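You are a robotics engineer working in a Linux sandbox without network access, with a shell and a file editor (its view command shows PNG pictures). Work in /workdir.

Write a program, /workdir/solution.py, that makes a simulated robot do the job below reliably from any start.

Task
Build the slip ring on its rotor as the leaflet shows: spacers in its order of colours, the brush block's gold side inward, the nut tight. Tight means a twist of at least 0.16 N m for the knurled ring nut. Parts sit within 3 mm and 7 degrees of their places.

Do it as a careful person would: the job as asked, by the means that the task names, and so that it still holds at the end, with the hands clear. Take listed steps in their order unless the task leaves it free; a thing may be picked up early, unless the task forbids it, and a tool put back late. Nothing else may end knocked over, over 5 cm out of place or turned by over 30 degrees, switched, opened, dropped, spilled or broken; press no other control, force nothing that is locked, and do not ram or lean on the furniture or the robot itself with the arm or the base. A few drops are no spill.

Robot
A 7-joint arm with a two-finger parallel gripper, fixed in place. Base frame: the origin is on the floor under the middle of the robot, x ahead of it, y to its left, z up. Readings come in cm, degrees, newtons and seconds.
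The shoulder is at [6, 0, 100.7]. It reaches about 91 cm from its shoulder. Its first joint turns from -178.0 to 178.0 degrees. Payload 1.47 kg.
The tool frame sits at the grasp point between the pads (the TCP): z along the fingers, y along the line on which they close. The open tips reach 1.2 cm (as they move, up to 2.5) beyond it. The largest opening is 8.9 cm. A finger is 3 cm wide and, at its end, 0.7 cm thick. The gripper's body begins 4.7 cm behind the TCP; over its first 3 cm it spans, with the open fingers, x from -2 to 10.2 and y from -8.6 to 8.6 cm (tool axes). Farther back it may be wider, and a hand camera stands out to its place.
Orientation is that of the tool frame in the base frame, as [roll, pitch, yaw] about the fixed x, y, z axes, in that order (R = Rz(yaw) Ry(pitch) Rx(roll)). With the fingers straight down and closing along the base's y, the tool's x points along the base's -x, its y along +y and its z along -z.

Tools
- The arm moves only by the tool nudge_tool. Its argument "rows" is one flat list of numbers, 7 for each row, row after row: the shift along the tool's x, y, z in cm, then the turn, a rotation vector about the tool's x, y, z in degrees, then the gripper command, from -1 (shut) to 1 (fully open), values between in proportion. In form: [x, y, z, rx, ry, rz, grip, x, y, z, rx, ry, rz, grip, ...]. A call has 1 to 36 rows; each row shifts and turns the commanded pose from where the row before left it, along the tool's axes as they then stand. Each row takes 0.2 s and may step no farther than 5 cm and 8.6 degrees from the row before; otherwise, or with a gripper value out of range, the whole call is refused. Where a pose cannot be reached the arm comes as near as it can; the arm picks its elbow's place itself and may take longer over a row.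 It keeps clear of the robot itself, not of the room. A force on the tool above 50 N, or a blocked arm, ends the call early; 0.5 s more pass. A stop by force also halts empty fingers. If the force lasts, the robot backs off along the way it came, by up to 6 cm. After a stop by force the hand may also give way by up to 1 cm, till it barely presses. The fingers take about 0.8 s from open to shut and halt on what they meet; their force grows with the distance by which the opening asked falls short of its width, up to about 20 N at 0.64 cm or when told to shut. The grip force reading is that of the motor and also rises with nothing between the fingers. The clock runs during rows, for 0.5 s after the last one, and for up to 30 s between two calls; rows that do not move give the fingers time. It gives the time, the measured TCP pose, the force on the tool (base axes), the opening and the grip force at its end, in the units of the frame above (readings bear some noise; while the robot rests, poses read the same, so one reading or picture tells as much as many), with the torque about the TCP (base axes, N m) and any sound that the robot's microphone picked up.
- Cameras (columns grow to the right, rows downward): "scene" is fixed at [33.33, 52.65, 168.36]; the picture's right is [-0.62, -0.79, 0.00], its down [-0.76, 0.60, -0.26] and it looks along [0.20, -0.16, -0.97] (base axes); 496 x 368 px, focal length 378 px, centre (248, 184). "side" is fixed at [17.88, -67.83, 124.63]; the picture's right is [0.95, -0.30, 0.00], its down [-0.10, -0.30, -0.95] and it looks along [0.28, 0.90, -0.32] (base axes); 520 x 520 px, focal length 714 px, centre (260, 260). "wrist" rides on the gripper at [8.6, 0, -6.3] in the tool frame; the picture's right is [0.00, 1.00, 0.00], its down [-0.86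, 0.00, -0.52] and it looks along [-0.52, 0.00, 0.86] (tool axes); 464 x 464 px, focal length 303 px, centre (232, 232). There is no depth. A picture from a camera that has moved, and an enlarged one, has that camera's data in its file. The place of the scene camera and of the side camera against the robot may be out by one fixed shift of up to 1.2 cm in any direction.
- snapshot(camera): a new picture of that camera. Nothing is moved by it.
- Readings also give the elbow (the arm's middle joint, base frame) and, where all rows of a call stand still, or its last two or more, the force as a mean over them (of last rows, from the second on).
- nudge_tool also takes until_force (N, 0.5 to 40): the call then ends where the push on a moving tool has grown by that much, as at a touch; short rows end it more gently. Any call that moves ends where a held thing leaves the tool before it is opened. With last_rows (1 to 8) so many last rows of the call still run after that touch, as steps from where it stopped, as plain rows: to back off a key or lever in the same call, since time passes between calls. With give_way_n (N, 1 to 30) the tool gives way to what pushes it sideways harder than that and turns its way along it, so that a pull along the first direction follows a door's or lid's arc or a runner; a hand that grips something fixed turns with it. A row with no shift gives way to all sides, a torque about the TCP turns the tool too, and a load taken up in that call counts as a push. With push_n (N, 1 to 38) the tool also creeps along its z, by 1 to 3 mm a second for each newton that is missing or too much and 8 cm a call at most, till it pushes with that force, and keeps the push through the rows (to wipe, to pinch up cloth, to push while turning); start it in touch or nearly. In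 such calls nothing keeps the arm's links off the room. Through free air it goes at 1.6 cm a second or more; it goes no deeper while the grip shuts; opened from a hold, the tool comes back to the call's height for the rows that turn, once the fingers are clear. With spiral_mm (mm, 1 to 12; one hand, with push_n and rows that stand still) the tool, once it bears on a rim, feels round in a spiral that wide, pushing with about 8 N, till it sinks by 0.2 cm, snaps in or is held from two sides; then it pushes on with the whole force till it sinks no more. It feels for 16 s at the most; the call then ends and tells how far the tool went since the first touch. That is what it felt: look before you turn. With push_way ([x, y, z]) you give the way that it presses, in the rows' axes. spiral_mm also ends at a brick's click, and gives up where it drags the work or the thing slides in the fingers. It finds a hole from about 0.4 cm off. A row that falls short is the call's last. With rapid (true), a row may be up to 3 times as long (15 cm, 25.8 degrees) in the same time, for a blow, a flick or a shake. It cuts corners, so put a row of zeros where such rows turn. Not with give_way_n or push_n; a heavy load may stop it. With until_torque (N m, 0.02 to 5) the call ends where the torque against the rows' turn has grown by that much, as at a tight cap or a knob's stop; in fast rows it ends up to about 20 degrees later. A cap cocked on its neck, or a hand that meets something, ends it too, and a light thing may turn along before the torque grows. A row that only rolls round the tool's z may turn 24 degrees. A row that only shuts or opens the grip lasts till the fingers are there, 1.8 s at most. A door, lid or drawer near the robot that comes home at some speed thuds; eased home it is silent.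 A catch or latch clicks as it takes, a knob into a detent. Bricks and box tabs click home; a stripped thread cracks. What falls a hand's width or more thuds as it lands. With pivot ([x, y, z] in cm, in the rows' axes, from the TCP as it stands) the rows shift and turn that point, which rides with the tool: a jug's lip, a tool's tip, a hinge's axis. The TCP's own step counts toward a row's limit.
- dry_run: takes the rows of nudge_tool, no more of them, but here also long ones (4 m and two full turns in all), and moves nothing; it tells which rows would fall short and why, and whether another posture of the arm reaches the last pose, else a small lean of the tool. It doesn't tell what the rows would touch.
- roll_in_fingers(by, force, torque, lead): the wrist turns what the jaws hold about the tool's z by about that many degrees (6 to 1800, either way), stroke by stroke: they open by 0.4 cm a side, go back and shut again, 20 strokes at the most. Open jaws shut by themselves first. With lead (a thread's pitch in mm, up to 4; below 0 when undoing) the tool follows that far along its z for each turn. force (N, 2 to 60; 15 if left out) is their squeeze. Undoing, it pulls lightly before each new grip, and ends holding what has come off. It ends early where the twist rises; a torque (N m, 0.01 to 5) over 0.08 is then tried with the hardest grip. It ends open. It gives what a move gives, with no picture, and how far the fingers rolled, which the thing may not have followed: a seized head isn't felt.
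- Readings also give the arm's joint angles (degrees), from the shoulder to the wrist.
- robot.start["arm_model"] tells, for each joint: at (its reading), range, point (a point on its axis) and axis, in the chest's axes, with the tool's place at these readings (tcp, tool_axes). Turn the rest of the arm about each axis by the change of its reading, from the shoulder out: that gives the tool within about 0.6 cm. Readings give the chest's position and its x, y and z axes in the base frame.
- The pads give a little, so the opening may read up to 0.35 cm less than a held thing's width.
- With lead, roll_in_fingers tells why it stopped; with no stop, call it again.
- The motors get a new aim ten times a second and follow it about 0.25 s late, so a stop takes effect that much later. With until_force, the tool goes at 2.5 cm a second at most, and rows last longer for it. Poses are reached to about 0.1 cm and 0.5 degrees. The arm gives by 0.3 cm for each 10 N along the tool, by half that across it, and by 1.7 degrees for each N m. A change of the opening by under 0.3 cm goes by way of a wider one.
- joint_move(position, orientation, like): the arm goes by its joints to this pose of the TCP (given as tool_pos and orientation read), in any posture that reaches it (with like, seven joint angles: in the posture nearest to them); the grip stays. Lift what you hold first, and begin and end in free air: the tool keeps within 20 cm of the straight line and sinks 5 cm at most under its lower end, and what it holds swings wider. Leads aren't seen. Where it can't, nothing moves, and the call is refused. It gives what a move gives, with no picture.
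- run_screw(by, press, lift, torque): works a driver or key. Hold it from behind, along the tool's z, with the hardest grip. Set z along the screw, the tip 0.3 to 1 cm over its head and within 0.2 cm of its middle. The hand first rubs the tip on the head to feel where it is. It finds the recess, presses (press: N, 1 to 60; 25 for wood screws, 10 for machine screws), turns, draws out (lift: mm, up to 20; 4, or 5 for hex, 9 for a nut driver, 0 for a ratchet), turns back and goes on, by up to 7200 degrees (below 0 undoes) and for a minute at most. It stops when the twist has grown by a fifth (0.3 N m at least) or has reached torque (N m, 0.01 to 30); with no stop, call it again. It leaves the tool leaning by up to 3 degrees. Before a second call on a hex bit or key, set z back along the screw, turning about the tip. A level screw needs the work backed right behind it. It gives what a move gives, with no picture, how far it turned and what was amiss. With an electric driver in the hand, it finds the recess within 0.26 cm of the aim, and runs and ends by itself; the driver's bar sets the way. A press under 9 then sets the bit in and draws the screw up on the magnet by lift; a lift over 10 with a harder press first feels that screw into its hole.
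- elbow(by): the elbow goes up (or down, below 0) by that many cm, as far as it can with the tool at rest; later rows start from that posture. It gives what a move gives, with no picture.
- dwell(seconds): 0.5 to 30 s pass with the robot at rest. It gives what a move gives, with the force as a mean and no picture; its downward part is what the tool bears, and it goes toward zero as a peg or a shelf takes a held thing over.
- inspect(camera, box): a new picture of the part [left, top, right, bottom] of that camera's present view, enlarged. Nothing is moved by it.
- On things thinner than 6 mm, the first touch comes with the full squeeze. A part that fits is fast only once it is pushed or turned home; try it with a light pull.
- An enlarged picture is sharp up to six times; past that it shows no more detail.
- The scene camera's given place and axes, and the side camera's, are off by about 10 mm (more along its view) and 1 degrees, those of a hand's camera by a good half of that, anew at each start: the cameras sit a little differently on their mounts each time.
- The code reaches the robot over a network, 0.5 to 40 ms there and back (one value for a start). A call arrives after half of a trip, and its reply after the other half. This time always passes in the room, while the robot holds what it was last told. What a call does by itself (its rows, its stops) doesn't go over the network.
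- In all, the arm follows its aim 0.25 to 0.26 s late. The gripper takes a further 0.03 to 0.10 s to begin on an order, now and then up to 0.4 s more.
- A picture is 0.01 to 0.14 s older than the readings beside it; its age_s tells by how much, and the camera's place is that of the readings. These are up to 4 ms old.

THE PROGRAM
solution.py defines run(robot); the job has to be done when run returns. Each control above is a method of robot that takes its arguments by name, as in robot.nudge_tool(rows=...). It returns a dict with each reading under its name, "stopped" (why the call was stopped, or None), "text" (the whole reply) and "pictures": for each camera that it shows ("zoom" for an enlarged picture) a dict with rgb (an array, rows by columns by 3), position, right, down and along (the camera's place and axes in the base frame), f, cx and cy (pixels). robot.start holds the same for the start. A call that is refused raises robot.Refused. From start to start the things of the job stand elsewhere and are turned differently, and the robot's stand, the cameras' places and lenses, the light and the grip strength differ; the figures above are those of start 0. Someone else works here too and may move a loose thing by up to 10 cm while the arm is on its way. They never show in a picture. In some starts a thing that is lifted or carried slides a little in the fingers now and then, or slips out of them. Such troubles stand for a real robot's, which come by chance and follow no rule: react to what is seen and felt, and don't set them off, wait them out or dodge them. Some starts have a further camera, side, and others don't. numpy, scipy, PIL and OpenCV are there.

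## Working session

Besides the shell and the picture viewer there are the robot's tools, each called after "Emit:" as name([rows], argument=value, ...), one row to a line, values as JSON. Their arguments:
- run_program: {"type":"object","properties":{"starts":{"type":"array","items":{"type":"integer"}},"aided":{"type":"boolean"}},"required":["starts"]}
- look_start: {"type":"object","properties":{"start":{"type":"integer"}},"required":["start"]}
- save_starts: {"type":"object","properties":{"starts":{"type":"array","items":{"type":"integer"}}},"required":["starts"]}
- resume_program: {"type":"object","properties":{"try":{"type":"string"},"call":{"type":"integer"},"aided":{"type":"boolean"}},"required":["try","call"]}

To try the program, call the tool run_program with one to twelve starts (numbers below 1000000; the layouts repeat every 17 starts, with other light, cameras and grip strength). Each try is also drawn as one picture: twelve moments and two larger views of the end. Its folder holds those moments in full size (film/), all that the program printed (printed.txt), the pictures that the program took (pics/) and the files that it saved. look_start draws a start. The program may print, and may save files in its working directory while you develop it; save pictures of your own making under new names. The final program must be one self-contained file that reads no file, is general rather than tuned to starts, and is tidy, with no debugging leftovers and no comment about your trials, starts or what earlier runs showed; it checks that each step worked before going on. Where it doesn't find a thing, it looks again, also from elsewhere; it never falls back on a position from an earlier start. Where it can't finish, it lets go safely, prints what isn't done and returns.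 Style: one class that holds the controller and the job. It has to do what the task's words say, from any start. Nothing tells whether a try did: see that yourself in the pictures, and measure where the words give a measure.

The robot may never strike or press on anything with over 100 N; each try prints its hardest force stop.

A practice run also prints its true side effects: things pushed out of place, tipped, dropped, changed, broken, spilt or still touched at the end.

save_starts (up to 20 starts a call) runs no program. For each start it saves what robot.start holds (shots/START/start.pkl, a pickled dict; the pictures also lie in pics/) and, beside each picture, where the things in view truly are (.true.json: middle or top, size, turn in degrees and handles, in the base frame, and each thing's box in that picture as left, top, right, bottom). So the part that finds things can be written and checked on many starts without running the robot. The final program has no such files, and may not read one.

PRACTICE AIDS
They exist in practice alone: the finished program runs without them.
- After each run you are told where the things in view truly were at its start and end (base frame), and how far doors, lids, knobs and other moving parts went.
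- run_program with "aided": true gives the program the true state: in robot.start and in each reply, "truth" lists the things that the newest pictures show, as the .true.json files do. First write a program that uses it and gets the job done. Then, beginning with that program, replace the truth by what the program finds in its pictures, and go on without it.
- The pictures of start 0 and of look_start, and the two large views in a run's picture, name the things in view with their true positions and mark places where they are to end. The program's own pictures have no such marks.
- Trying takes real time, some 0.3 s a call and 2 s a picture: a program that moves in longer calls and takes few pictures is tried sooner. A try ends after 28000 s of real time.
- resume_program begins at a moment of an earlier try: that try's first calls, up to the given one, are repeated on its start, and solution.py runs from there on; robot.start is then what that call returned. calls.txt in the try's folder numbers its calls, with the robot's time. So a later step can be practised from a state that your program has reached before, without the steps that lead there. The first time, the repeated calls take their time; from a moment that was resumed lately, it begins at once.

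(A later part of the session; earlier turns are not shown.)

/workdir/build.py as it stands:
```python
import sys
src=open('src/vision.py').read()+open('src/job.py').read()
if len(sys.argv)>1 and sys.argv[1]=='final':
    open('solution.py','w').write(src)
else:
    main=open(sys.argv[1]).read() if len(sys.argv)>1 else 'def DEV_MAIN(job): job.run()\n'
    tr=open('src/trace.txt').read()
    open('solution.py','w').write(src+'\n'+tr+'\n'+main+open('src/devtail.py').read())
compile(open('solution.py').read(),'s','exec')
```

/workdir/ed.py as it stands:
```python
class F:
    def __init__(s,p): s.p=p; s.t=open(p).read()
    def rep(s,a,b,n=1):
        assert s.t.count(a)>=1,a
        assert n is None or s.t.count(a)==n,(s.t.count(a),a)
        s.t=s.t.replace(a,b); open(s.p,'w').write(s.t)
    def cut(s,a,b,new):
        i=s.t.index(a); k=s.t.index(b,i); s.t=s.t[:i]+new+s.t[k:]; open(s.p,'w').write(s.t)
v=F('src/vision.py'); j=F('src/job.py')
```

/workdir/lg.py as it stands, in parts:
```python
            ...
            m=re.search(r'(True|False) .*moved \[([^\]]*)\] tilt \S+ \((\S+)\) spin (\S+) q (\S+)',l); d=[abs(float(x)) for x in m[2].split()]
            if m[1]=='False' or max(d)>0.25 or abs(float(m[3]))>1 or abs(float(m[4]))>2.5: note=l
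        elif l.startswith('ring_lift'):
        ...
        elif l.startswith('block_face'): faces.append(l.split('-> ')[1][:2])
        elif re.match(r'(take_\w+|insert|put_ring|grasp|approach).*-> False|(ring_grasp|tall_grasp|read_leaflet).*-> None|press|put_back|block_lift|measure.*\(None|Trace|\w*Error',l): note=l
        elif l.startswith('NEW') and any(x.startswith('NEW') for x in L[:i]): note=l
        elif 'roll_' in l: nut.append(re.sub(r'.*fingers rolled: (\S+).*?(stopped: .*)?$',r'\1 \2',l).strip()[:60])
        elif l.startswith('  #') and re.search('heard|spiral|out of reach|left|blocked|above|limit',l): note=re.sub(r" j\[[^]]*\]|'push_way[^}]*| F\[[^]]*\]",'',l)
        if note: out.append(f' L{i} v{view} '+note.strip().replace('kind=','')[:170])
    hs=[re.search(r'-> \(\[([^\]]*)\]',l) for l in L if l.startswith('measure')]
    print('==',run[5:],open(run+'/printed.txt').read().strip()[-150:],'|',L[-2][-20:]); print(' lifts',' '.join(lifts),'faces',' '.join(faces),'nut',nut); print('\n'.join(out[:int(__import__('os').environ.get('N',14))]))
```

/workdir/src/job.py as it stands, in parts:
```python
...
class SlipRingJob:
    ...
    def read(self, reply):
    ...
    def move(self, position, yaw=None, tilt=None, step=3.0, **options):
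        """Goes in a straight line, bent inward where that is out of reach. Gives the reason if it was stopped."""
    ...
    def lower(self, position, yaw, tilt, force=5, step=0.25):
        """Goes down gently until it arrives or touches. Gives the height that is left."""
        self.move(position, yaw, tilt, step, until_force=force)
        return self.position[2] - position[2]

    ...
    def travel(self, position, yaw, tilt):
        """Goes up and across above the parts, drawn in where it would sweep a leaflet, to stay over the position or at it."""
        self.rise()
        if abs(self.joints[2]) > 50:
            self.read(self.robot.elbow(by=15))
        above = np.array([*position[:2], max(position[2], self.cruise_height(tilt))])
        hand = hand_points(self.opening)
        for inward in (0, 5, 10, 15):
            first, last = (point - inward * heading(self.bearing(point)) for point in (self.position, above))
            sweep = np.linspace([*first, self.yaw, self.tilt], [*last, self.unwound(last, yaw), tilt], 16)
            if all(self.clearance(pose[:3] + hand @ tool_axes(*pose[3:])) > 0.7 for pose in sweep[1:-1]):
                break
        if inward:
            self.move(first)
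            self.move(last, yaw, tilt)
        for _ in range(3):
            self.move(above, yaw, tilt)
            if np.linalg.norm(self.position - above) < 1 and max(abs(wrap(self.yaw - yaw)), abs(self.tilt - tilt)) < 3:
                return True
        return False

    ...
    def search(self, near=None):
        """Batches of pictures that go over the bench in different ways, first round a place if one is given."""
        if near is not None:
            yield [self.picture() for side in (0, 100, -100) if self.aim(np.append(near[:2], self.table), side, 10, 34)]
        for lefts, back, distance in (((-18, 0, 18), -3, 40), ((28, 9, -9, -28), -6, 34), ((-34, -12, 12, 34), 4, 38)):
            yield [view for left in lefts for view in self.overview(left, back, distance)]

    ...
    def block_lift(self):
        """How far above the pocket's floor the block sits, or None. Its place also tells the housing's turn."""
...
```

Emit:
run_program(starts=[200,202,203,205,209,211,212,204])

```text
start 200: the program ran to its end; ended at 900 s after 388 calls; force stops 0; side effects: none; picture: runs/025_start200/film.png
truly, at the start (base frame, cm): ball bearing middle [48.9, 49.3, 74.5], turned -64.0 degrees; red spacer middle [45.9, 23.5, 74.4], turned 113.0 degrees; brass contact ring middle [55.0, 20.8, 74.4], turned -143.0 degrees; purple spacer middle [81.7, 19.3, 74.4], turned -127.0 degrees; brass contact ring middle [32.7, 48.5, 74.4], turned 67.0 degrees; green spacer middle [69.4, 33.6, 74.4], turned 7.0 degrees; brass contact ring middle [38.6, 51.9, 74.4], turned -57.0 degrees; blue spacer middle [59.5, 45.7, 74.4], turned -21.0 degrees; ball bearing middle [66.1, 28.3, 74.5], turned -129.0 degrees; clear housing middle [61.2, 14.6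, 77.9], turned -144.0 degrees; orange brush block middle [68.5, 11.7, 77.7], turned -49.0 degrees; end cover middle [44.8, 31.2, 74.4], turned -26.0 degrees; knurled ring nut middle [60.8, 37.6, 74.6], turned 180.0 degrees; scrap tray middle [19.4, 55.5, 75.4], turned -45.0 degrees; black clamp knob middle [8.1, 65.4, 83.2], turned -45.0 degrees; blue contact lid middle [8.1, 65.4, 81.7], turned -45.0 degrees
truly, at the end (base frame, cm): ball bearing middle [55.5, 31.5, 83.7], turned -73.0 degrees; red spacer middle [55.5, 31.5, 77.8], turned 139.0 degrees; brass contact ring middle [55.5, 31.5, 78.6], turned -106.0 degrees; purple spacer middle [55.5, 31.5, 79.5], turned -42.0 degrees; brass contact ring middle [55.5, 31.5, 80.3], turned 43.0 degrees; green spacer middle [55.5, 31.5, 81.1], turned -61.0 degrees; brass contact ring middle [55.5, 31.5, 82.0], turned -78.0 degrees; blue spacer middle [55.5, 31.5, 82.8], turned -28.0 degrees; ball bearing middle [55.5, 31.5, 76.9], turned -151.0 degrees; clear housing middle [55.0, 31.0, 80.3], turned -42.0 degrees; orange brush block middle [53.7, 29.5, 80.5], turned -42.0 degrees; end cover middle [55.5, 31.5, 84.7], turned -142.0 degrees; knurled ring nut middle [55.5, 31.5, 85.8], turned 177.0 degrees; slip ring rotor middle [55.5, 31.5, 80.4], turned -43.0 degrees; brush stand middle [68.5, 11.6, 74.9], turned -49.0 degrees; leaflet middle [74.6, 49.9, 87.3], turned -45.0 degrees
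The slip ring is built and its nut is tight.

start 202: the program ran to its end; ended at 808 s after 388 calls; force stops 0; side effects: none; picture: runs/025_start202/film.png
truly, at the start (base frame, cm): ball bearing middle [50.4, 51.5, 74.5], turned 4.0 degrees; red spacer middle [40.1, 49.6, 74.4], turned 85.0 degrees; brass contact ring middle [54.6, 46.5, 74.4], turned 70.0 degrees; purple spacer middle [34.2, 45.3, 74.4], turned 112.0 degrees; brass contact ring middle [27.0, 40.6, 74.4], turned -160.0 degrees; green spacer middle [42.9, 32.4, 74.4], turned 48.0 degrees; brass contact ring middle [59.2, 43.8, 74.4], turned 135.0 degrees; blue spacer middle [66.5, 36.2, 74.4], turned -150.0 degrees; ball bearing middle [40.2, 40.8, 74.5], turned -32.0 degrees; clear housing middle [64.3, 12.9, 77.9], turned -73.0 degrees; orange brush block middle [73.7, 29.0, 77.7], turned -13.0 degrees; end cover middle [55.8, 17.8, 74.4], turned 26.0 degrees; knurled ring nut middle [48.2, 26.2, 74.6], turned 131.0 degrees
truly, at the end (base frame, cm): ball bearing middle [52.0, 35.0, 83.7], turned 55.0 degrees; red spacer middle [52.0, 35.0, 77.8], turned 67.0 degrees; brass contact ring middle [52.0, 35.0, 80.3], turned 112.0 degrees; purple spacer middle [52.0, 35.0, 79.5], turned 95.0 degrees; brass contact ring middle [52.0, 35.0, 82.0], turned 178.0 degrees; green spacer middle [52.0, 35.0, 81.1], turned 25.0 degrees; brass contact ring middle [52.0, 35.0, 78.6], turned -177.0 degrees; blue spacer middle [52.0, 35.0, 82.8], turned -121.0 degrees; ball bearing middle [52.0, 35.1, 76.9], turned -46.0 degrees; clear housing middle [51.5, 34.6, 80.3], turned -46.0 degrees; orange brush block middle [50.1, 33.2, 80.5], turned -46.0 degrees; end cover middle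 [52.0, 35.0, 84.7], turned 45.0 degrees; knurled ring nut middle [52.0, 35.0, 85.8], turned -72.0 degrees; slip ring rotor middle [52.0, 35.0, 80.4], turned -44.0 degrees; brush stand middle [73.7, 29.0, 74.9], turned -13.0 degrees; leaflet middle [72.0, 52.7, 87.3], turned -43.0 degrees
The slip ring is built and its nut is tight.

start 203: the program ran to its end; ended at 806 s after 360 calls; force stops 0; side effects: none; picture: runs/025_start203/film.png
truly, at the start (base frame, cm): ball bearing middle [44.2, 23.1, 74.5], turned 159.0 degrees; red spacer middle [46.1, 51.6, 74.4], turned 64.0 degrees; brass contact ring middle [34.0, 67.8, 74.4], turned 180.0 degrees; purple spacer middle [52.0, 40.6, 74.4], turned 82.0 degrees; brass contact ring middle [49.9, 31.4, 74.4], turned 123.0 degrees; green spacer middle [21.9, 56.9, 74.4], turned -55.0 degrees; brass contact ring middle [28.7, 51.7, 74.4], turned -64.0 degrees; blue spacer middle [31.5, 57.0, 74.4], turned -46.0 degrees; ball bearing middle [16.9, 50.0, 74.5], turned 145.0 degrees; clear housing middle [39.3, 54.8, 77.9], turned -23.0 degrees; orange brush block middle [54.5, 17.6, 77.7], turned -16.0 degrees; end cover middle [34.8, 32.8, 74.4], turned -30.0 degrees; knurled ring nut middle [29.9, 45.0, 74.6], turned 104.0 degrees; brush stand middle [54.5, 17.6, 74.9], turned -16.0 degrees; slip ring rotor middle [41.4, 38.5, 80.4], turned -45.0 degrees
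truly, at the end (base frame, cm): ball bearing middle [41.4, 38.6, 76.9], turned 176.0 degrees; red spacer middle [41.4, 38.6, 77.8], turned 161.0 degrees; brass contact ring middle [41.4, 38.6, 82.0], turned 171.0 degrees; purple spacer middle [41.4, 38.6, 79.5], turned 117.0 degrees; brass contact ring middle [41.4, 38.6, 78.6], turned 134.0 degrees; green spacer middle [41.3, 38.6, 81.1], turned -82.0 degrees; brass contact ring middle [41.4, 38.5, 80.3], turned -82.0 degrees; blue spacer middle [41.3, 38.6, 82.8], turned -143.0 degrees; ball bearing middle [41.4, 38.6, 83.7], turned 115.0 degrees; clear housing middle [41.0, 38.1, 80.3], turned -42.0 degrees; orange brush block middle [39.6, 36.7, 80.5], turned -42.0 degrees; end cover middle [41.4, 38.5, 84.7], turned -65.0 degrees; knurled ring nut middle [41.4, 38.5, 85.8], turned 94.0 degrees; slip ring rotor middle [41.4, 38.5, 80.4], turned -44.0 degrees; brush stand middle [54.5, 17.6, 74.9], turned -16.0 degrees; leaflet middle [60.7, 57.9, 87.3], turned -45.0 degrees
The slip ring is built and its nut is tight.

start 205: the program ran to its end; ended at 750 s after 348 calls; force stops 0; side effects: none; picture: runs/025_start205/film.png
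truly, at the start (base frame, cm): ball bearing middle [28.5, 31.4, 74.5], turned 9.0 degrees; red spacer middle [50.6, 30.5, 74.4], turned -163.0 degrees; brass contact ring middle [35.0, 44.3, 74.4], turned 167.0 degrees; purple spacer middle [15.5, 45.1, 74.4], turned -66.0 degrees; brass contact ring middle [48.9, 42.3, 74.4], turned -71.0 degrees; green spacer middle [24.1, 58.3, 74.4], turned 166.0 degrees; brass contact ring middle [20.9, 53.0, 74.4], turned -34.0 degrees; blue spacer middle [29.3, 47.3, 74.4], turned -65.0 degrees; ball bearing middle [14.0, 52.0, 74.5], turned 37.0 degrees; clear housing middle [57.0, 15.3, 77.9], turned 138.0 degrees; orange brush block middle [59.2, 25.5, 77.7], turned -42.0 degrees; end cover middle [39.6, 49.4, 74.4], turned 81.0 degrees; knurled ring nut middle [43.0, 25.4, 74.6], turned -76.0 degrees; slip ring rotor middle [37.8, 35.0, 80.4], turned -45.0 degrees; brush stand middle [59.2, 25.5, 74.9], turned -42.0 degrees; blue lead middle [62.9, 6.4, 74.2]
truly, at the end (base frame, cm): ball bearing middle [37.8, 35.0, 83.7], turned 17.0 degrees; red spacer middle [37.8, 35.0, 77.8], turned -152.0 degrees; brass contact ring middle [37.8, 35.0, 80.3], turned 118.0 degrees; purple spacer middle [37.8, 35.0, 79.5], turned -97.0 degrees; brass contact ring middle [37.8, 35.0, 78.6], turned 29.0 degrees; green spacer middle [37.8, 35.0, 81.1], turned 151.0 degrees; brass contact ring middle [37.8, 35.0, 82.0], turned -60.0 degrees; blue spacer middle [37.8, 35.0, 82.8], turned -79.0 degrees; ball bearing middle [37.8, 35.0, 76.9], turned -1.0 degrees; clear housing middle [37.4, 34.6, 80.3], turned -45.0 degrees; orange brush block middle [36.0, 33.2, 80.5], turned -45.0 degrees; end cover middle [37.8, 35.0, 84.7],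 turned 26.0 degrees; knurled ring nut middle [37.8, 35.0, 85.8], turned -52.0 degrees; slip ring rotor middle [37.8, 35.0, 80.4], turned -44.0 degrees; brush stand middle [59.1, 25.6, 74.9], turned -42.0 degrees; leaflet middle [57.2, 54.4, 87.3], turned -45.0 degrees
The slip ring is built and its nut is tight.

start 209: the program ran to its end; ended at 744 s after 340 calls; force stops 0; side effects: none; picture: runs/025_start209/film.png
truly, at the start (base frame, cm): ball bearing middle [18.9, 55.8, 74.5], turned -164.0 degrees; red spacer middle [32.7, 39.0, 74.4], turned -90.0 degrees; brass contact ring middle [40.2, 74.7, 74.4], turned 14.0 degrees; purple spacer middle [53.3, 49.2, 74.4], turned 19.0 degrees; brass contact ring middle [32.7, 60.4, 74.4], turned 89.0 degrees; green spacer middle [58.9, 45.6, 74.4], turned -123.0 degrees; brass contact ring middle [32.2, 48.0, 74.4], turned 154.0 degrees; blue spacer middle [35.6, 67.8, 74.4], turned 51.0 degrees; ball bearing middle [41.6, 52.4, 74.5], turned -27.0 degrees; clear housing middle [50.8, 26.9, 77.9], turned -140.0 degrees; orange brush block middle [62.9, 31.8, 77.7], turned -15.0 degrees; end cover middle [56.1, 15.8, 74.4], turned 131.0 degrees; knurled ring nut middle [56.5, 35.6, 74.6], turned -61.0 degrees
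truly, at the end (base frame, cm): ball bearing middle [44.9, 42.1, 76.9], turned 170.0 degrees; red spacer middle [44.9, 42.1, 77.8], turned -96.0 degrees; brass contact ring middle [44.9, 42.0, 82.0], turned 26.0 degrees; purple spacer middle [44.9, 42.0, 79.5], turned -41.0 degrees; brass contact ring middle [44.9, 42.0, 80.3], turned 70.0 degrees; green spacer middle [44.9, 42.0, 81.1], turned -52.0 degrees; brass contact ring middle [44.9, 42.0, 78.6], turned 144.0 degrees; blue spacer middle [44.9, 42.0, 82.8], turned 32.0 degrees; ball bearing middle [44.9, 42.1, 83.7], turned -38.0 degrees; clear housing middle [44.5, 41.7, 80.3], turned -47.0 degrees; orange brush block middle [43.0, 40.3, 80.5], turned -47.0 degrees; end cover middle [44.9, 42.1, 84.7], turned 160.0 degrees; knurled ring nut middle [44.9, 42.0, 85.8], turned -13.0 degrees; slip ring rotor middle [44.9, 42.0, 80.4], turned -45.0 degrees; brush stand middle [62.9, 31.8, 74.9], turned -15.0 degrees; leaflet middle [64.3, 61.4, 87.3], turned -45.0 degrees
The slip ring is built and its nut is tight.

start 211: the program ran to its end; ended at 735 s after 326 calls; force stops 0; side effects: none; picture: runs/025_start211/film.png
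truly, at the start (base frame, cm): ball bearing middle [27.8, 34.1, 74.5], turned -95.0 degrees; red spacer middle [32.1, 28.5, 74.4], turned 107.0 degrees; brass contact ring middle [22.1, 49.6, 74.4], turned 84.0 degrees; purple spacer middle [36.4, 43.8, 74.4], turned -74.0 degrees; brass contact ring middle [16.9, 37.8, 74.4], turned -17.0 degrees; green spacer middle [8.6, 47.1, 74.4], turned -99.0 degrees; brass contact ring middle [24.1, 55.7, 74.4], turned -86.0 degrees; blue spacer middle [23.3, 42.0, 74.4], turned -143.0 degrees; ball bearing middle [41.0, 47.8, 74.5], turned -111.0 degrees; clear housing middle [41.5, 19.5, 77.9], turned 88.0 degrees; orange brush block middle [54.5, 36.9, 77.7], turned -51.0 degrees; end cover middle [57.1, 26.6, 74.4], turned 57.0 degrees; knurled ring nut middle [44.6, 12.0, 74.6], turned -111.0 degrees; slip ring rotor middle [37.8, 35.0, 80.4], turned -45.0 degrees; scrap tray middle [1.8, 59.0, 75.4], turned -45.0 degrees
truly, at the end (base frame, cm): ball bearing middle [37.9, 35.0, 76.9], turned -109.0 degrees; red spacer middle [37.8, 35.0, 77.8], turned 76.0 degrees; brass contact ring middle [37.8, 35.1, 80.3], turned 60.0 degrees; purple spacer middle [37.8, 35.0, 79.5], turned -124.0 degrees; brass contact ring middle [37.8, 35.1, 78.6], turned -43.0 degrees; green spacer middle [37.8, 35.0, 81.1], turned -138.0 degrees; brass contact ring middle [37.8, 35.0, 82.0], turned -111.0 degrees; blue spacer middle [37.8, 35.0, 82.8], turned -164.0 degrees; ball bearing middle [37.8, 35.1, 83.7], turned -168.0 degrees; clear housing middle [37.4, 34.7, 80.3], turned -46.0 degrees; orange brush block middle [35.9, 33.2, 80.5], turned -46.0 degrees; end cover middle [37.8, 35.1, 84.7], turned 83.0 degrees; knurled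 ring nut middle [37.8, 35.0, 85.8], turned -77.0 degrees; slip ring rotor middle [37.8, 35.0, 80.4], turned -45.0 degrees; brush stand middle [54.5, 36.9, 74.9], turned -51.0 degrees; leaflet middle [56.0, 54.3, 87.3], turned -46.0 degrees
The slip ring is built and its nut is tight.

start 212: the program ran to its end; ended at 722 s after 324 calls; force stops 0; side effects: none; picture: runs/025_start212/film.png
truly, at the start (base frame, cm): ball bearing middle [30.2, 58.1, 74.5], turned -28.0 degrees; red spacer middle [49.1, 23.1, 74.4], turned 12.0 degrees; brass contact ring middle [62.6, 32.7, 74.4], turned 66.0 degrees; purple spacer middle [33.4, 36.6, 74.4], turned 124.0 degrees; brass contact ring middle [38.2, 47.4, 74.4], turned -56.0 degrees; green spacer middle [38.2, 39.6, 74.4], turned -139.0 degrees; brass contact ring middle [44.8, 51.4, 74.4], turned -162.0 degrees; blue spacer middle [43.8, 62.3, 74.4], turned -161.0 degrees; ball bearing middle [29.1, 41.8, 74.5], turned -122.0 degrees; clear housing middle [41.7, 30.8, 77.9], turned 41.0 degrees; orange brush block middle [61.2, 14.2, 77.7], turned -28.0 degrees; end cover middle [76.4, 21.4, 74.4], turned -4.0 degrees; knurled ring nut middle [58.9, 25.9, 74.6], turned -118.0 degrees; brush stand middle [61.2, 14.2, 74.9], turned -28.0 degrees; slip ring rotor middle [52.0, 35.0, 80.4], turned -45.0 degrees
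truly, at the end (base frame, cm): ball bearing middle [52.0, 35.0, 83.7], turned -29.0 degrees; red spacer middle [52.0, 35.0, 77.8], turned 25.0 degrees; brass contact ring middle [52.0, 35.0, 78.6], turned 74.0 degrees; purple spacer middle [52.0, 35.0, 79.5], turned 150.0 degrees; brass contact ring middle [51.9, 35.0, 80.3], turned -76.0 degrees; green spacer middle [52.0, 35.0, 81.1], turned 177.0 degrees; brass contact ring middle [52.0, 35.0, 82.0], turned -179.0 degrees; blue spacer middle [52.0, 35.0, 82.8], turned 177.0 degrees; ball bearing middle [51.9, 35.0, 76.9], turned -166.0 degrees; clear housing middle [51.6, 34.6, 80.3], turned -46.0 degrees; orange brush block middle [50.1, 33.2, 80.5], turned -46.0 degrees; end cover middle [52.0, 35.0, 84.7], turned 15.0 degrees; knurled ring nut middle [52.0, 35.0, 85.8], turned -98.0 degrees; slip ring rotor middle [52.0, 35.0, 80.4], turned -46.0 degrees; brush stand middle [61.2, 14.2, 74.9], turned -27.0 degrees; leaflet middle [71.8, 53.1, 87.3], turned -45.0 degrees
The slip ring is built and its nut is tight.

start 204: the program ran to its end; ended at 746 s after 331 calls; force stops 0; side effects: none; picture: runs/025_start204/film.png
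truly, at the start (base frame, cm): ball bearing middle [48.5, 54.0, 74.5], turned -68.0 degrees; red spacer middle [56.3, 52.7, 74.4], turned -137.0 degrees; brass contact ring middle [58.9, 45.4, 74.4], turned 113.0 degrees; purple spacer middle [46.4, 30.4, 74.4], turned -125.0 degrees; brass contact ring middle [69.1, 54.3, 74.4], turned 53.0 degrees; green spacer middle [65.0, 43.3, 74.4], turned 36.0 degrees; brass contact ring middle [49.8, 39.6, 74.4], turned 134.0 degrees; blue spacer middle [44.7, 47.6, 74.4], turned 29.0 degrees; ball bearing middle [59.0, 61.8, 74.5], turned 29.0 degrees; clear housing middle [63.6, 22.7, 77.9], turned 6.0 degrees; orange brush block middle [57.1, 19.9, 77.7], turned -124.0 degrees; end cover middle [49.3, 11.4, 74.4], turned -76.0 degrees; knurled ring nut middle [50.8, 24.8, 74.6], turned 75.0 degrees; slip ring rotor middle [56.5, 33.0, 80.4], turned -90.0 degrees; brush stand middle [57.1, 19.9, 74.9], turned -124.0 degrees
truly, at the end (base frame, cm): ball bearing middle [56.5, 33.0, 76.9], turned -86.0 degrees; red spacer middle [56.5, 33.0, 77.8], turned -129.0 degrees; brass contact ring middle [56.5, 33.0, 78.6], turned 116.0 degrees; purple spacer middle [56.5, 33.0, 79.5], turned -140.0 degrees; brass contact ring middle [56.5, 33.0, 82.0], turned 44.0 degrees; green spacer middle [56.5, 33.0, 81.1], turned 32.0 degrees; brass contact ring middle [56.5, 33.0, 80.3], turned 174.0 degrees; blue spacer middle [56.5, 33.0, 82.8], turned 10.0 degrees; ball bearing middle [56.5, 33.0, 83.7], turned 11.0 degrees; clear housing middle [56.0, 33.0, 80.3], turned -90.0 degrees; orange brush block middle [53.9, 33.0, 80.5], turned -91.0 degrees; end cover middle [56.5, 33.0, 84.7], turned -58.0 degrees; knurled ring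 nut middle [56.5, 33.0, 85.8], turned -141.0 degrees; slip ring rotor middle [56.5, 33.0, 80.4], turned -90.0 degrees; brush stand middle [57.1, 19.9, 74.9], turned -124.0 degrees; leaflet middle [83.9, 33.0, 87.3], turned -90.0 degrees
The slip ring is built and its nut is tight.
```

```bash
cd /workdir; N=16 python3 lg.py 025
```

```text
== 025_start200 The slip ring is built and its nut is tight. | .17] real 880 cpu 97
 lifts -0.18 -0.11 -0.14 None None -0.06 -0.07 -0.03 -0.05 -0.09 -0.15 -0.05 -0.04 faces 0 1. 1. nut ['540.0', '540.0', '540.0', '521.0 stopped: the twist at the wrist rose to the torque ask']
 L162 v27 NEW brass [101.18  13.66] 0.6
 L177 v28 #98 nudge n10  t189.1 [55.91, 31.64, 91.05] [-179.9, -25.2, 32.1] gap0.0 heard: thud stopped in row 10: the held thing left the tool; the commanded pose is now the measur
 L185 v31 ring_lift(purple) -> None
 L192 v31 press([55.5  31.43 79.92], 32.41) -> None
 L198 v34 ring_lift(purple) -> None
 L205 v37 NEW purple [60.05 25.33] 1.8
 L305 v49 #173 nudge n8  t339.6 [69.87, 33.69, 88.59] [-179.9, -10.3, -2.3] gap0.0 stopped in row 8: the held thing left the tool; the commanded pose is now the measured one
 L314 v52 NEW green [70.47 37.28] 2.5
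 L565 v83 #317 nudge n4 {'push_n': 8, 'spiral_mm': 3, } t633.9 [52.92, 28.7, 84.43] [-179.9, -0.6, 47.9] gap2.02 the tool went since the first touch: [-0.22, -0.29, -0.07]
 L575 v85 block_lift() -> -0.04
 L599 v88 HELD cover True [-0.07  0.03  2.47] moved [-0.1   0.03  0.  ] tilt 1.0 (+1.4) spin -0.0 q 0.98
 L681 v95 block_lift() -> -0.03
== 025_start202 The slip ring is built and its nut is tight. | .18] real 800 cpu 64
 lifts -0.22 0.03 -0.13 0.06 -0.04 -0.05 0.01 -0.06 -0.03 -0.09 -0.03 faces 0 1. -0 1. nut ['540.0', '540.0', '540.0', '527.0 stopped: the twist at the wrist rose to the torque ask']
 L4 v0 #4 elbow n0 {'by': 15} t8.8 [49.04, 25.51, 108.17] [-179.9, -31.0, 30.6] gap8.89 out of reach, approached as far as the arm can: row 1
 L7 v1 #7 elbow n0 {'by': 15} t11.8 [35.51, 43.39, 104.5] [179.9, -27.9, 56.2] gap8.89 out of reach, approached as far as the arm can: row 1
 L16 v4 #14 elbow n0 {'by': 15} t20.0 [50.27, 33.84, 99.47] [179.8, -24.9, 37.4] gap8.89 out of reach, approached as far as the arm can: row 1
 L22 v6 #18 elbow n0 {'by': 15} t24.8 [49.06, 39.64, 93.78] [179.8, -0.1, 117.6] gap8.89 out of reach, approached as far as the arm can: row 1
 L28 v8 #22 elbow n0 {'by': 15} t29.1 [36.5, 31.47, 94.76] [180.0, 20.0, -167.5] gap8.89 out of reach, approached as far as the arm can: row 1
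 L35 v10 #27 elbow n0 {'by': 15} t40.7 [49.39, 30.65, 93.01] [180.0, -0.1, -117.5] gap8.89 out of reach, approached as far as the arm can: row 1
 L43 v12 #31 elbow n0 {'by': 15} t57.7 [60.53, 26.66, 97.11] [-179.8, 10.2, -42.7] gap8.89 out of reach, approached as far as the arm can: row 1
 L47 v13 #34 elbow n0 {'by': 15} t66.5 [45.54, 38.27, 109.33] [-179.6, 29.9, -156.8] gap8.89 out of reach, approached as far as the arm can: row 1
 L55 v14 #38 elbow n0 {'by': 15} t87.7 [59.0, 23.81, 109.18] [179.9, 30.1, -117.2] gap8.89 out of reach, approached as far as the arm can: row 1
 L72 v16 #48 elbow n0 {'by': 15} t107.0 [40.05, 40.87, 90.98] [179.6, -0.1, 49.5] gap3.15 out of reach, approached as far as the arm can: row 1
 L96 v18 #61 elbow n0 {'by': 15} t124.7 [52.0, 35.01, 90.31] [-179.7, 0.0, 37.6] gap4.4 out of reach, approached as far as the arm can: row 1
 L113 v20 #71 elbow n0 {'by': 15} t140.9 [40.0, 49.47, 91.11] [-179.9, -0.1, 55.3] gap3.0 out of reach, approached as far as the arm can: row 1
 L139 v22 #86 elbow n0 {'by': 15} t160.4 [52.03, 35.12, 90.24] [179.7, 0.3, 37.2] gap4.22 out of reach, approached as far as the arm can: row 1
 L156 v24 #96 elbow n0 {'by': 15} t176.3 [59.02, 43.85, 91.14] [179.9, -4.9, -10.6] gap2.8 out of reach, approached as far as the arm can: row 1
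 L178 v26 #107 elbow n0 {'by': 15} t192.2 [51.84, 34.91, 90.49] [179.9, -5.1, 37.6] gap3.99 out of reach, approached as far as the arm can: row 1
 L195 v28 #117 elbow n0 {'by': 15} t207.7 [34.17, 45.17, 90.94] [179.7, -0.4, 57.8] gap2.96 out of reach, approached as far as the arm can: row 1
== 025_start203 The slip ring is built and its nut is tight. | .42] real 780 cpu 78
 lifts -0.15 -0.01 -0.17 0.02 -0.08 -0.05 -0.05 -0.08 -0.16 -0.09 0.07 faces 0 1. 1. nut ['540.0', '540.0', '540.0', '521.0 stopped: the twist at the wrist rose to the torque ask']
 L217 v33 HELD brass True [0.02 0.04 2.63] moved [-0.05  0.04  0.  ] tilt 1.3 (+1.3) spin -0.0 q 0.99
 L484 v65 block_lift() -> -0.08
 L543 v71 #293 nudge n5  t535.5 [40.24, 38.87, 90.92] [-180.0, 0.2, 48.6] gap0.0 heard: thud stopped in row 5: the held thing left the tool; the commanded pose is now the measured 
 L560 v74 NEW nut [30.05 44.18] 2.4
 L637 v82 block_lift() -> -0.03
== 025_start204 The slip ring is built and its nut is tight. | .75] real 738 cpu 64
 lifts -0.14 0.08 -0.08 -0.01 -0.02 -0.05 -0.08 -0.05 -0.20 -0.06 0.07 faces -1 0. -1 nut ['540.0', '540.0', '540.0', '540.0', '8.0 stopped: the twist at the wrist rose to the torque asked']
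 L91 v21 NEW red [50.3  52.13] 0.6
 L92 v21 take_ring(<red at=[56.42 52.66 74.04]>) -> False
 L341 v48 HELD blue True [-0.01  0.08  2.64] moved [0.1  0.08 0.  ] tilt 2.2 (+1.8) spin -0.0 q 0.98
 L436 v59 #235 elbow n0 {'by': 15} t408.3 [50.79, 35.38, 95.73] [-179.9, 4.8, 158.3] gap8.88 out of reach, approached as far as the arm can: row 1
 L494 v68 block_lift() -> -0.02
 L600 v78 block_lift() -> -0.02
== 025_start205 The slip ring is built and its nut is tight. | .36] real 747 cpu 66
 lifts -0.18 0.06 -0.16 -0.05 -0.09 -0.02 -0.07 -0.07 -0.14 -0.07 0.06 faces 0 1. 1. nut ['540.0', '540.0', '540.0', '513.0 stopped: the twist at the wrist rose to the torque ask']
 L1 v #2 elbow n0 {'by': 15} t2.2 [41.3, 11.49, 106.19] [-180.0, 0.0, 180.0] gap8.86 out of reach, approached as far as the arm can: row 1
 L56 v17 NEW bearing [34.83 23.82] 0.8
 L57 v17 take_ring(<bearing at=[28.47 31.4  74.  ]>) -> False
 L159 v28 HELD brass True [-0.1  -0.03  2.53] moved [-0.09 -0.03  0.  ] tilt 2.1 (+2.0) spin -0.0 q 0.99
 L451 v60 #246 elbow n0 {'by': 15} t429.1 [39.16, 29.2, 95.61] [179.9, 4.8, -76.8] gap8.89 out of reach, approached as far as the arm can: row 1
 L454 v61 #249 elbow n0 {'by': 15} t437.6 [53.9, 28.55, 93.68] [179.9, 5.0, 150.6] gap8.89 out of reach, approached as far as the arm can: row 1
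 L506 v68 block_lift() -> -0.05
 L527 v70 #289 elbow n0 {'by': 15} t518.0 [39.55, 49.43, 90.78] [-179.8, -0.2, 105.9] gap4.09 out of reach, approached as far as the arm can: row 1
 L617 v78 block_lift() -> -0.09
== 025_start209 The slip ring is built and its nut is tight. | .53] real 763 cpu 67
 lifts -0.21 -0.03 -0.28 -0.05 -0.16 -0.15 -0.12 -0.08 -0.13 -0.05 -0.07 faces 0 1. 1. nut ['540.0', '540.0', '540.0', '521.0 stopped: the twist at the wrist rose to the torque ask']
 L55 v17 NEW bearing [50.65 54.97] 0.9
 L56 v17 take_ring(<bearing at=[41.52 52.33 73.94]>) -> False
 L166 v29 ring_lift(brass) -> -0.28
 L443 v60 #241 elbow n0 {'by': 15} t423.1 [38.63, 42.83, 95.65] [179.9, 5.0, 172.2] gap8.88 out of reach, approached as far as the arm can: row 1
 L497 v68 #271 elbow n0 {'by': 15} t490.2 [38.68, 42.93, 97.71] [179.8, 5.0, 172.0] gap8.82 out of reach, approached as far as the arm can: row 1
 L502 v69 block_lift() -> -0.07
 L610 v79 block_lift() -> -0.11
== 025_start211 The slip ring is built and its nut is tight. | .02] real 716 cpu 61
 lifts -0.15 0.06 -0.14 0.06 -0.08 0.02 0.07 -0.04 -0.13 -0.03 0.09 faces 1. 1. nut ['540.0', '540.0', '540.0', '513.0 stopped: the twist at the wrist rose to the torque ask']
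 L73 v17 #44 nudge n4 {'push_n': 8, 'spiral_mm': 3, } t111.2 [37.58, 34.71, 81.7] [179.8, -1.8, 47.8] gap3.2 the tool went since the first touch: [-0.23, -0.34, 0.04] stopped in r
 L140 v25 HELD brass True [-0.23 -0.01  2.63] moved [-0.07 -0.01  0.  ] tilt 1.5 (+1.5) spin -0.0 q 0.99
 L424 v55 #230 elbow n0 {'by': 15} t405.4 [37.94, 35.08, 90.14] [179.9, 0.0, -110.8] gap5.32 out of reach, approached as far as the arm can: row 1
 L428 v56 #234 elbow n0 {'by': 15} t415.7 [31.56, 35.82, 95.69] [179.9, 5.2, 172.7] gap8.89 out of reach, approached as far as the arm can: row 1
 L435 v57 #237 elbow n0 {'by': 15} t425.4 [39.11, 28.97, 95.57] [179.9, 4.9, -77.1] gap8.89 out of reach, approached as far as the arm can: row 1
 L438 v58 #240 elbow n0 {'by': 15} t434.5 [48.66, 38.83, 93.81] [180.0, 5.0, 161.9] gap8.89 out of reach, approached as far as the arm can: row 1
 L485 v64 block_lift() -> 0.01
 L587 v74 block_lift() -> -0.01
== 025_start212 The slip ring is built and its nut is tight. | .  ] real 714 cpu 65
 lifts -0.04 -0.05 -0.16 -0.08 0.01 -0.03 -0.14 -0.04 -0.14 -0.08 0.02 faces 0 1. 1. nut ['540.0', '540.0', '540.0', '527.0 stopped: the twist at the wrist rose to the torque ask']
 L1 v #2 elbow n0 {'by': 15} t2.2 [43.56, 8.42, 110.72] [180.0, 0.0, -180.0] gap8.88 out of reach, approached as far as the arm can: row 1
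 L144 v26 HELD brass True [ 0.   -0.03  2.66] moved [-0.01 -0.03  0.  ] tilt 1.7 (+1.7) spin -0.0 q 0.98
 L479 v65 #259 elbow n0 {'by': 15} t469.4 [46.05, 36.9, 97.56] [-179.8, 4.8, 162.2] gap8.87 out of reach, approached as far as the arm can: row 1
 L484 v66 block_lift() -> 0.02
 L588 v76 block_lift() -> 0.01
```

```bash
cd /workdir && f(){ sed -n "$2" runs/025_start$1/log.txt | sed -E 's/.push_way[^}]*//' | cut -c1-${3:-260}; echo; }; f 211 63,77p 420; f 200 553,569p 420; f 202 '2,5p;70,73p'; grep -h "nudge" runs/025_start202/log.txt | grep -o "j\[[^]]*\]" | awk 'NR%25==0' | tr '\n' ' '
```

```text
  #38 nudge n4  t92.9 [37.98, 34.86, 90.79] [-179.8, 0.1, 47.3] F[-0.1, -0.2, -0.5] gap3.2 j[24, 5, 24, 122, -2, 54, 2]
  #39 inspect view17
search_pose() -> ([ 37.93  34.81  88.09 -10.6   -0.1 ], 0.96)
search_pose() -> ([ 37.95  34.84  88.11 -10.6    0.46], 0.96)
HELD bearing True [ 0.03 -0.    2.62] moved [-0.02 -0.    0.  ] tilt -0.0 (-0.0) spin +0.0 q 0.96
  #40 nudge n1  t94.7 [37.67, 35.08, 90.93] [-179.8, 0.0, 47.9] F[0.4, 0.8, 0.2] gap3.2 j[24, 5, 24, 122, -2, 54, 2]
  #41 nudge n4 {'until_force': 5} t96.0 [37.6, 34.97, 89.26] [179.7, 0.0, 47.9] F[-0.6, -0.3, -1.0] gap3.2 j[24, 6, 24, 123, -4, 51, 3]
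lower([37.77 34.98 89.28], 47.73) -> -0.02
  #42 nudge n1  t96.8 [37.78, 35.04, 89.27] [-179.8, 0.0, 47.4] F[-0.2, 0.1, -0.3] gap3.2 j[24, 6, 24, 123, -3, 51, 2]
  #43 nudge n12 {'until_force': 4} t99.7 [37.83, 35.05, 87.76] [179.7, 0.0, 47.9] F[-0.2, -0.4, -0.1] gap3.2 j[25, 8, 24, 124, -5, 49, 3]
lower([37.77 34.98 87.53], 47.73) -> 0.23
  #44 nudge n4 {'push_n': 8, 'spiral_mm': 3, } t111.2 [37.58, 34.71, 81.7] [179.8, -1.8, 47.8] F[-0.79, -1.18, 4.63] gap3.2 j[25, 13, 23, 130, -9, 37, 6] the tool went since the first touch: [-0.23, -0.34, 0.04] stopped in row 4: it sank and bears again, or is held from two sides; the commanded pose is now the measured one
insert([37.78 35.   86.32], 1.40) -> True
put_ring(bearing) -> True
  #45 nudge n1  t112.2 [37.58, 34.71, 81.69] [179.8, -1.8, 47.8] F[0.29, -0.09, -0.17] gap4.39 j[25, 13, 23, 130, -9, 37, 6]

  #309 nudge n5  t603.0 [67.84, 10.98, 83.33] [-179.8, 0.1, 44.5] F[0.1, 0.1, -0.2] gap1.99 j[-7, 41, 23, 84, -17, 59, -25]
  #310 nudge n6  t604.7 [67.75, 10.97, 95.1] [179.9, 0.1, 44.6] F[0.4, 0.2, -0.5] gap1.99 j[-6, 34, 24, 75, -14, 74, -27]
  #311 nudge n8  t606.9 [53.16, 29.21, 95.06] [-179.9, 0.3, 46.1] F[-0.2, -0.5, -0.3] gap1.99 j[5, 20, 31, 98, -11, 66, -7]
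  #312 inspect view83
search_pose() -> ([ 53.69  29.72  88.06 225.37  -0.2 ], 0.98)
search_pose() -> ([ 53.54  29.57  87.74 225.58  -5.03], 0.88)
HELD block True [0.83 0.04 6.9 ] moved [-0.16  0.04  0.  ] tilt -0.1 (+0.0) spin -0.9 q 0.98
  #313 nudge n1  t608.3 [53.15, 28.83, 95.22] [179.7, 0.1, 46.6] F[0.2, -0.8, -0.5] gap1.99 j[5, 19, 31, 98, -11, 66, -8]
  #314 nudge n13 {'until_force': 5} t611.5 [53.11, 28.92, 89.18] [-179.9, 0.3, 47.2] F[0.3, 0.3, 0.8] gap1.99 j[3, 23, 32, 103, -14, 58, -6]
lower([53.2  29.01 89.17], 46.93) -> 0.01
  #315 nudge n1  t612.2 [53.17, 28.97, 89.19] [179.9, -0.4, 47.2] F[0.5, 0.8, 0.1] gap1.99 j[3, 23, 32, 104, -14, 57, -6]
  #316 nudge n11 {'until_force': 4} t614.0 [53.25, 28.96, 88.59] [179.9, -0.2, 47.2] F[-0.3, -0.3, 1.2] gap1.99 j[4, 24, 32, 104, -15, 56, -6] stopped in row 6: the force on the tool changed by as much as was asked; the commanded pose now lies on the row's line, as far along as the tool got
lower([53.2  29.01 87.62], 46.93) -> 0.97
  #317 nudge n4 {'push_n': 8, 'spiral_mm': 3, } t633.9 [52.92, 28.7, 84.43] [-179.9, -0.6, 47.9] F[-1.43, -1.37, 6.76] gap2.02 j[5, 26, 30, 108, -16, 50, -6] the tool went since the first touch: [-0.22, -0.29, -0.07]
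insert([53.78 29.58 81.92], 1.20) -> True
  #318 nudge n1  t635.3 [52.95, 28.69, 84.41] [-179.9, -0.7, 48.0] F[-0.11, -0.09, 0.56] gap3.2 j[5, 26, 30, 108, -16, 50, -6]
  #319 nudge n3  t636.5 [52.94, 28.45, 89.9] [179.8, 0.2, 46.7] F[-0.1, -0.4, 1.3] gap3.2 j[4, 21, 31, 104, -13, 58, -7]

  #2 nudge n31  t7.6 [49.05, 25.54, 108.16] [-179.9, -30.9, 30.7] F[-0.2, 0.1, -0.2] gap8.89 j[-66, -70, 56, 122, 78, 85, -48]
  #3 snapshot view0
find_plate() -> [51.59 34.91 45.08]
  #4 elbow n0 {'by': 15} t8.8 [49.04, 25.51, 108.17] [-179.9, -31.0, 30.6] F[-0.1, 0.1, -0.5] gap8.89 j[-66, -70, 56, 122, 78, 85, -48] out of reach, approached as far as the arm can: row 1
grasp(([40.18 40.77 76.64], 49.89, 0), 3.20) -> True
take_ring(<kind=bearing at=[40.18 40.77 74.08]>) -> True
  #47 nudge n8  t106.1 [40.02, 40.88, 90.99] [179.6, 0.0, 49.5] F[-0.2, 0.3, -0.8] gap3.15 j[-93, -19, 140, 108, 14, 58, -9]
  #48 elbow n0 {'by': 15} t107.0 [40.05, 40.87, 90.98] [179.6, -0.1, 49.5] F[-0.5, 0.4, -1.4] gap3.15 j[-94, -19, 140, 108, 14, 58, -9] out of reach, approached as far as the arm can: row 1

j[-109, -30, 139, 96, 22, 62, -14] j[-120, -50, 144, 61, 24, 72, 40] j[-109, -31, 139, 96, 23, 61, -14] j[-112, -20, 152, 123, 14, 41, -30] j[-108, -29, 138, 99, 22, 58, -15] j[-114, -58, 151, 65, 28, 63, 47] j[-117, -26, 148, 94, 15, 64, -22] j[-96, -11, 132, 127, 20, 29, -21] j[-106, -26, 136, 121, 26, 43, 122] j[-88, -64, 95, 93, 64, 84, 144] 
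```

```bash
cd /workdir && cat > /tmp/e.py <<'EOF'
from ed import *
j.rep('''        self.move(position, yaw, tilt, step, until_force=force)
        return''','''        for _ in range(2):
            if self.move(position, yaw, tilt, step, until_force=force) or self.position[2] < position[2] + 0.17:
                break
        return''')
j.rep("if abs(self.joints[2]) > 50:","if 50 < abs(self.joints[2]) < 130:")
t=open('lg.py').read()
t=t.replace("if m[1]=='False' or max(d)>0.25 or abs(float(m[3]))>1 or abs(float(m[4]))>2.5","if m[1]=='False' or max(d)>0.3 or abs(float(m[3]))>3 or abs(float(m[4]))>3.5 or float(m[5])<0.7")
t=t.replace("press|put_back|block_lift|","press|put_back|draw_clear|block_lift.*(None|[1-9]\\.|0\\.[2-9])|")
t=t.replace("elif l.startswith('  #') and re.search(","elif l.startswith('  #') and 'elbow' not in l and re.search(")
t=t.replace("print(' lifts',' '.join(lifts),'faces',' '.join(faces),'nut',nut); ","print(' nut',nut) if len(nut) not in (4,5) or 'rose' not in nut[-1] else 0; ")
t=t.replace("open(run+'/printed.txt').read().strip()[-150:],'|',L[-2][-20:])","open(run+'/printed.txt').read().strip()[-150:].replace('The slip ring is built and its nut is tight.','ok'))")
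t=t.replace("elif l.startswith('NEW') and any(x.startswith('NEW') for x in L[:i]): note=l","elif l.startswith('NEW') and any(x.startswith('NEW') for x in L[:i]): note=l[:70]")
t=t.replace("[:170])","[:140])").replace("print('\\n'.join(out[:int(__import__('os').environ.get('N',14))]))","[print(o) for o in out[:int(__import__('os').environ.get('N',14))]]")
open('lg.py','w').write(t)
EOF
python3 /tmp/e.py && python3 lg.py 025_start211 025_start200 && python3 build.py
```

```text
== 025_start211 ok
 L73 v17 #44 nudge n4 {'push_n': 8, 'spiral_mm': 3, } t111.2 [37.58, 34.71, 81.7] [179.8, -1.8, 47.8] gap3.2 the tool went since the first touch: [-0
 L412 v55 HELD housing True [0.07 0.08 6.99] moved [0.12 0.08 0.  ] tilt -0.1 (+0.0) spin +0.6 q 0.68
== 025_start200 ok
 L162 v27 NEW brass [101.18  13.66] 0.6
 L177 v28 #98 nudge n10  t189.1 [55.91, 31.64, 91.05] [-179.9, -25.2, 32.1] gap0.0 heard: thud stopped in row 10: the held thing left the tool; the co
 L185 v31 ring_lift(purple) -> None
 L192 v31 press([55.5  31.43 79.92], 32.41) -> None
 L198 v34 ring_lift(purple) -> None
 L205 v37 NEW purple [60.05 25.33] 1.8
 L305 v49 #173 nudge n8  t339.6 [69.87, 33.69, 88.59] [-179.9, -10.3, -2.3] gap0.0 stopped in row 8: the held thing left the tool; the commanded pose 
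 L314 v52 NEW green [70.47 37.28] 2.5
 L565 v83 #317 nudge n4 {'push_n': 8, 'spiral_mm': 3, } t633.9 [52.92, 28.7, 84.43] [-179.9, -0.6, 47.9] gap2.02 the tool went since the first touch: 
```

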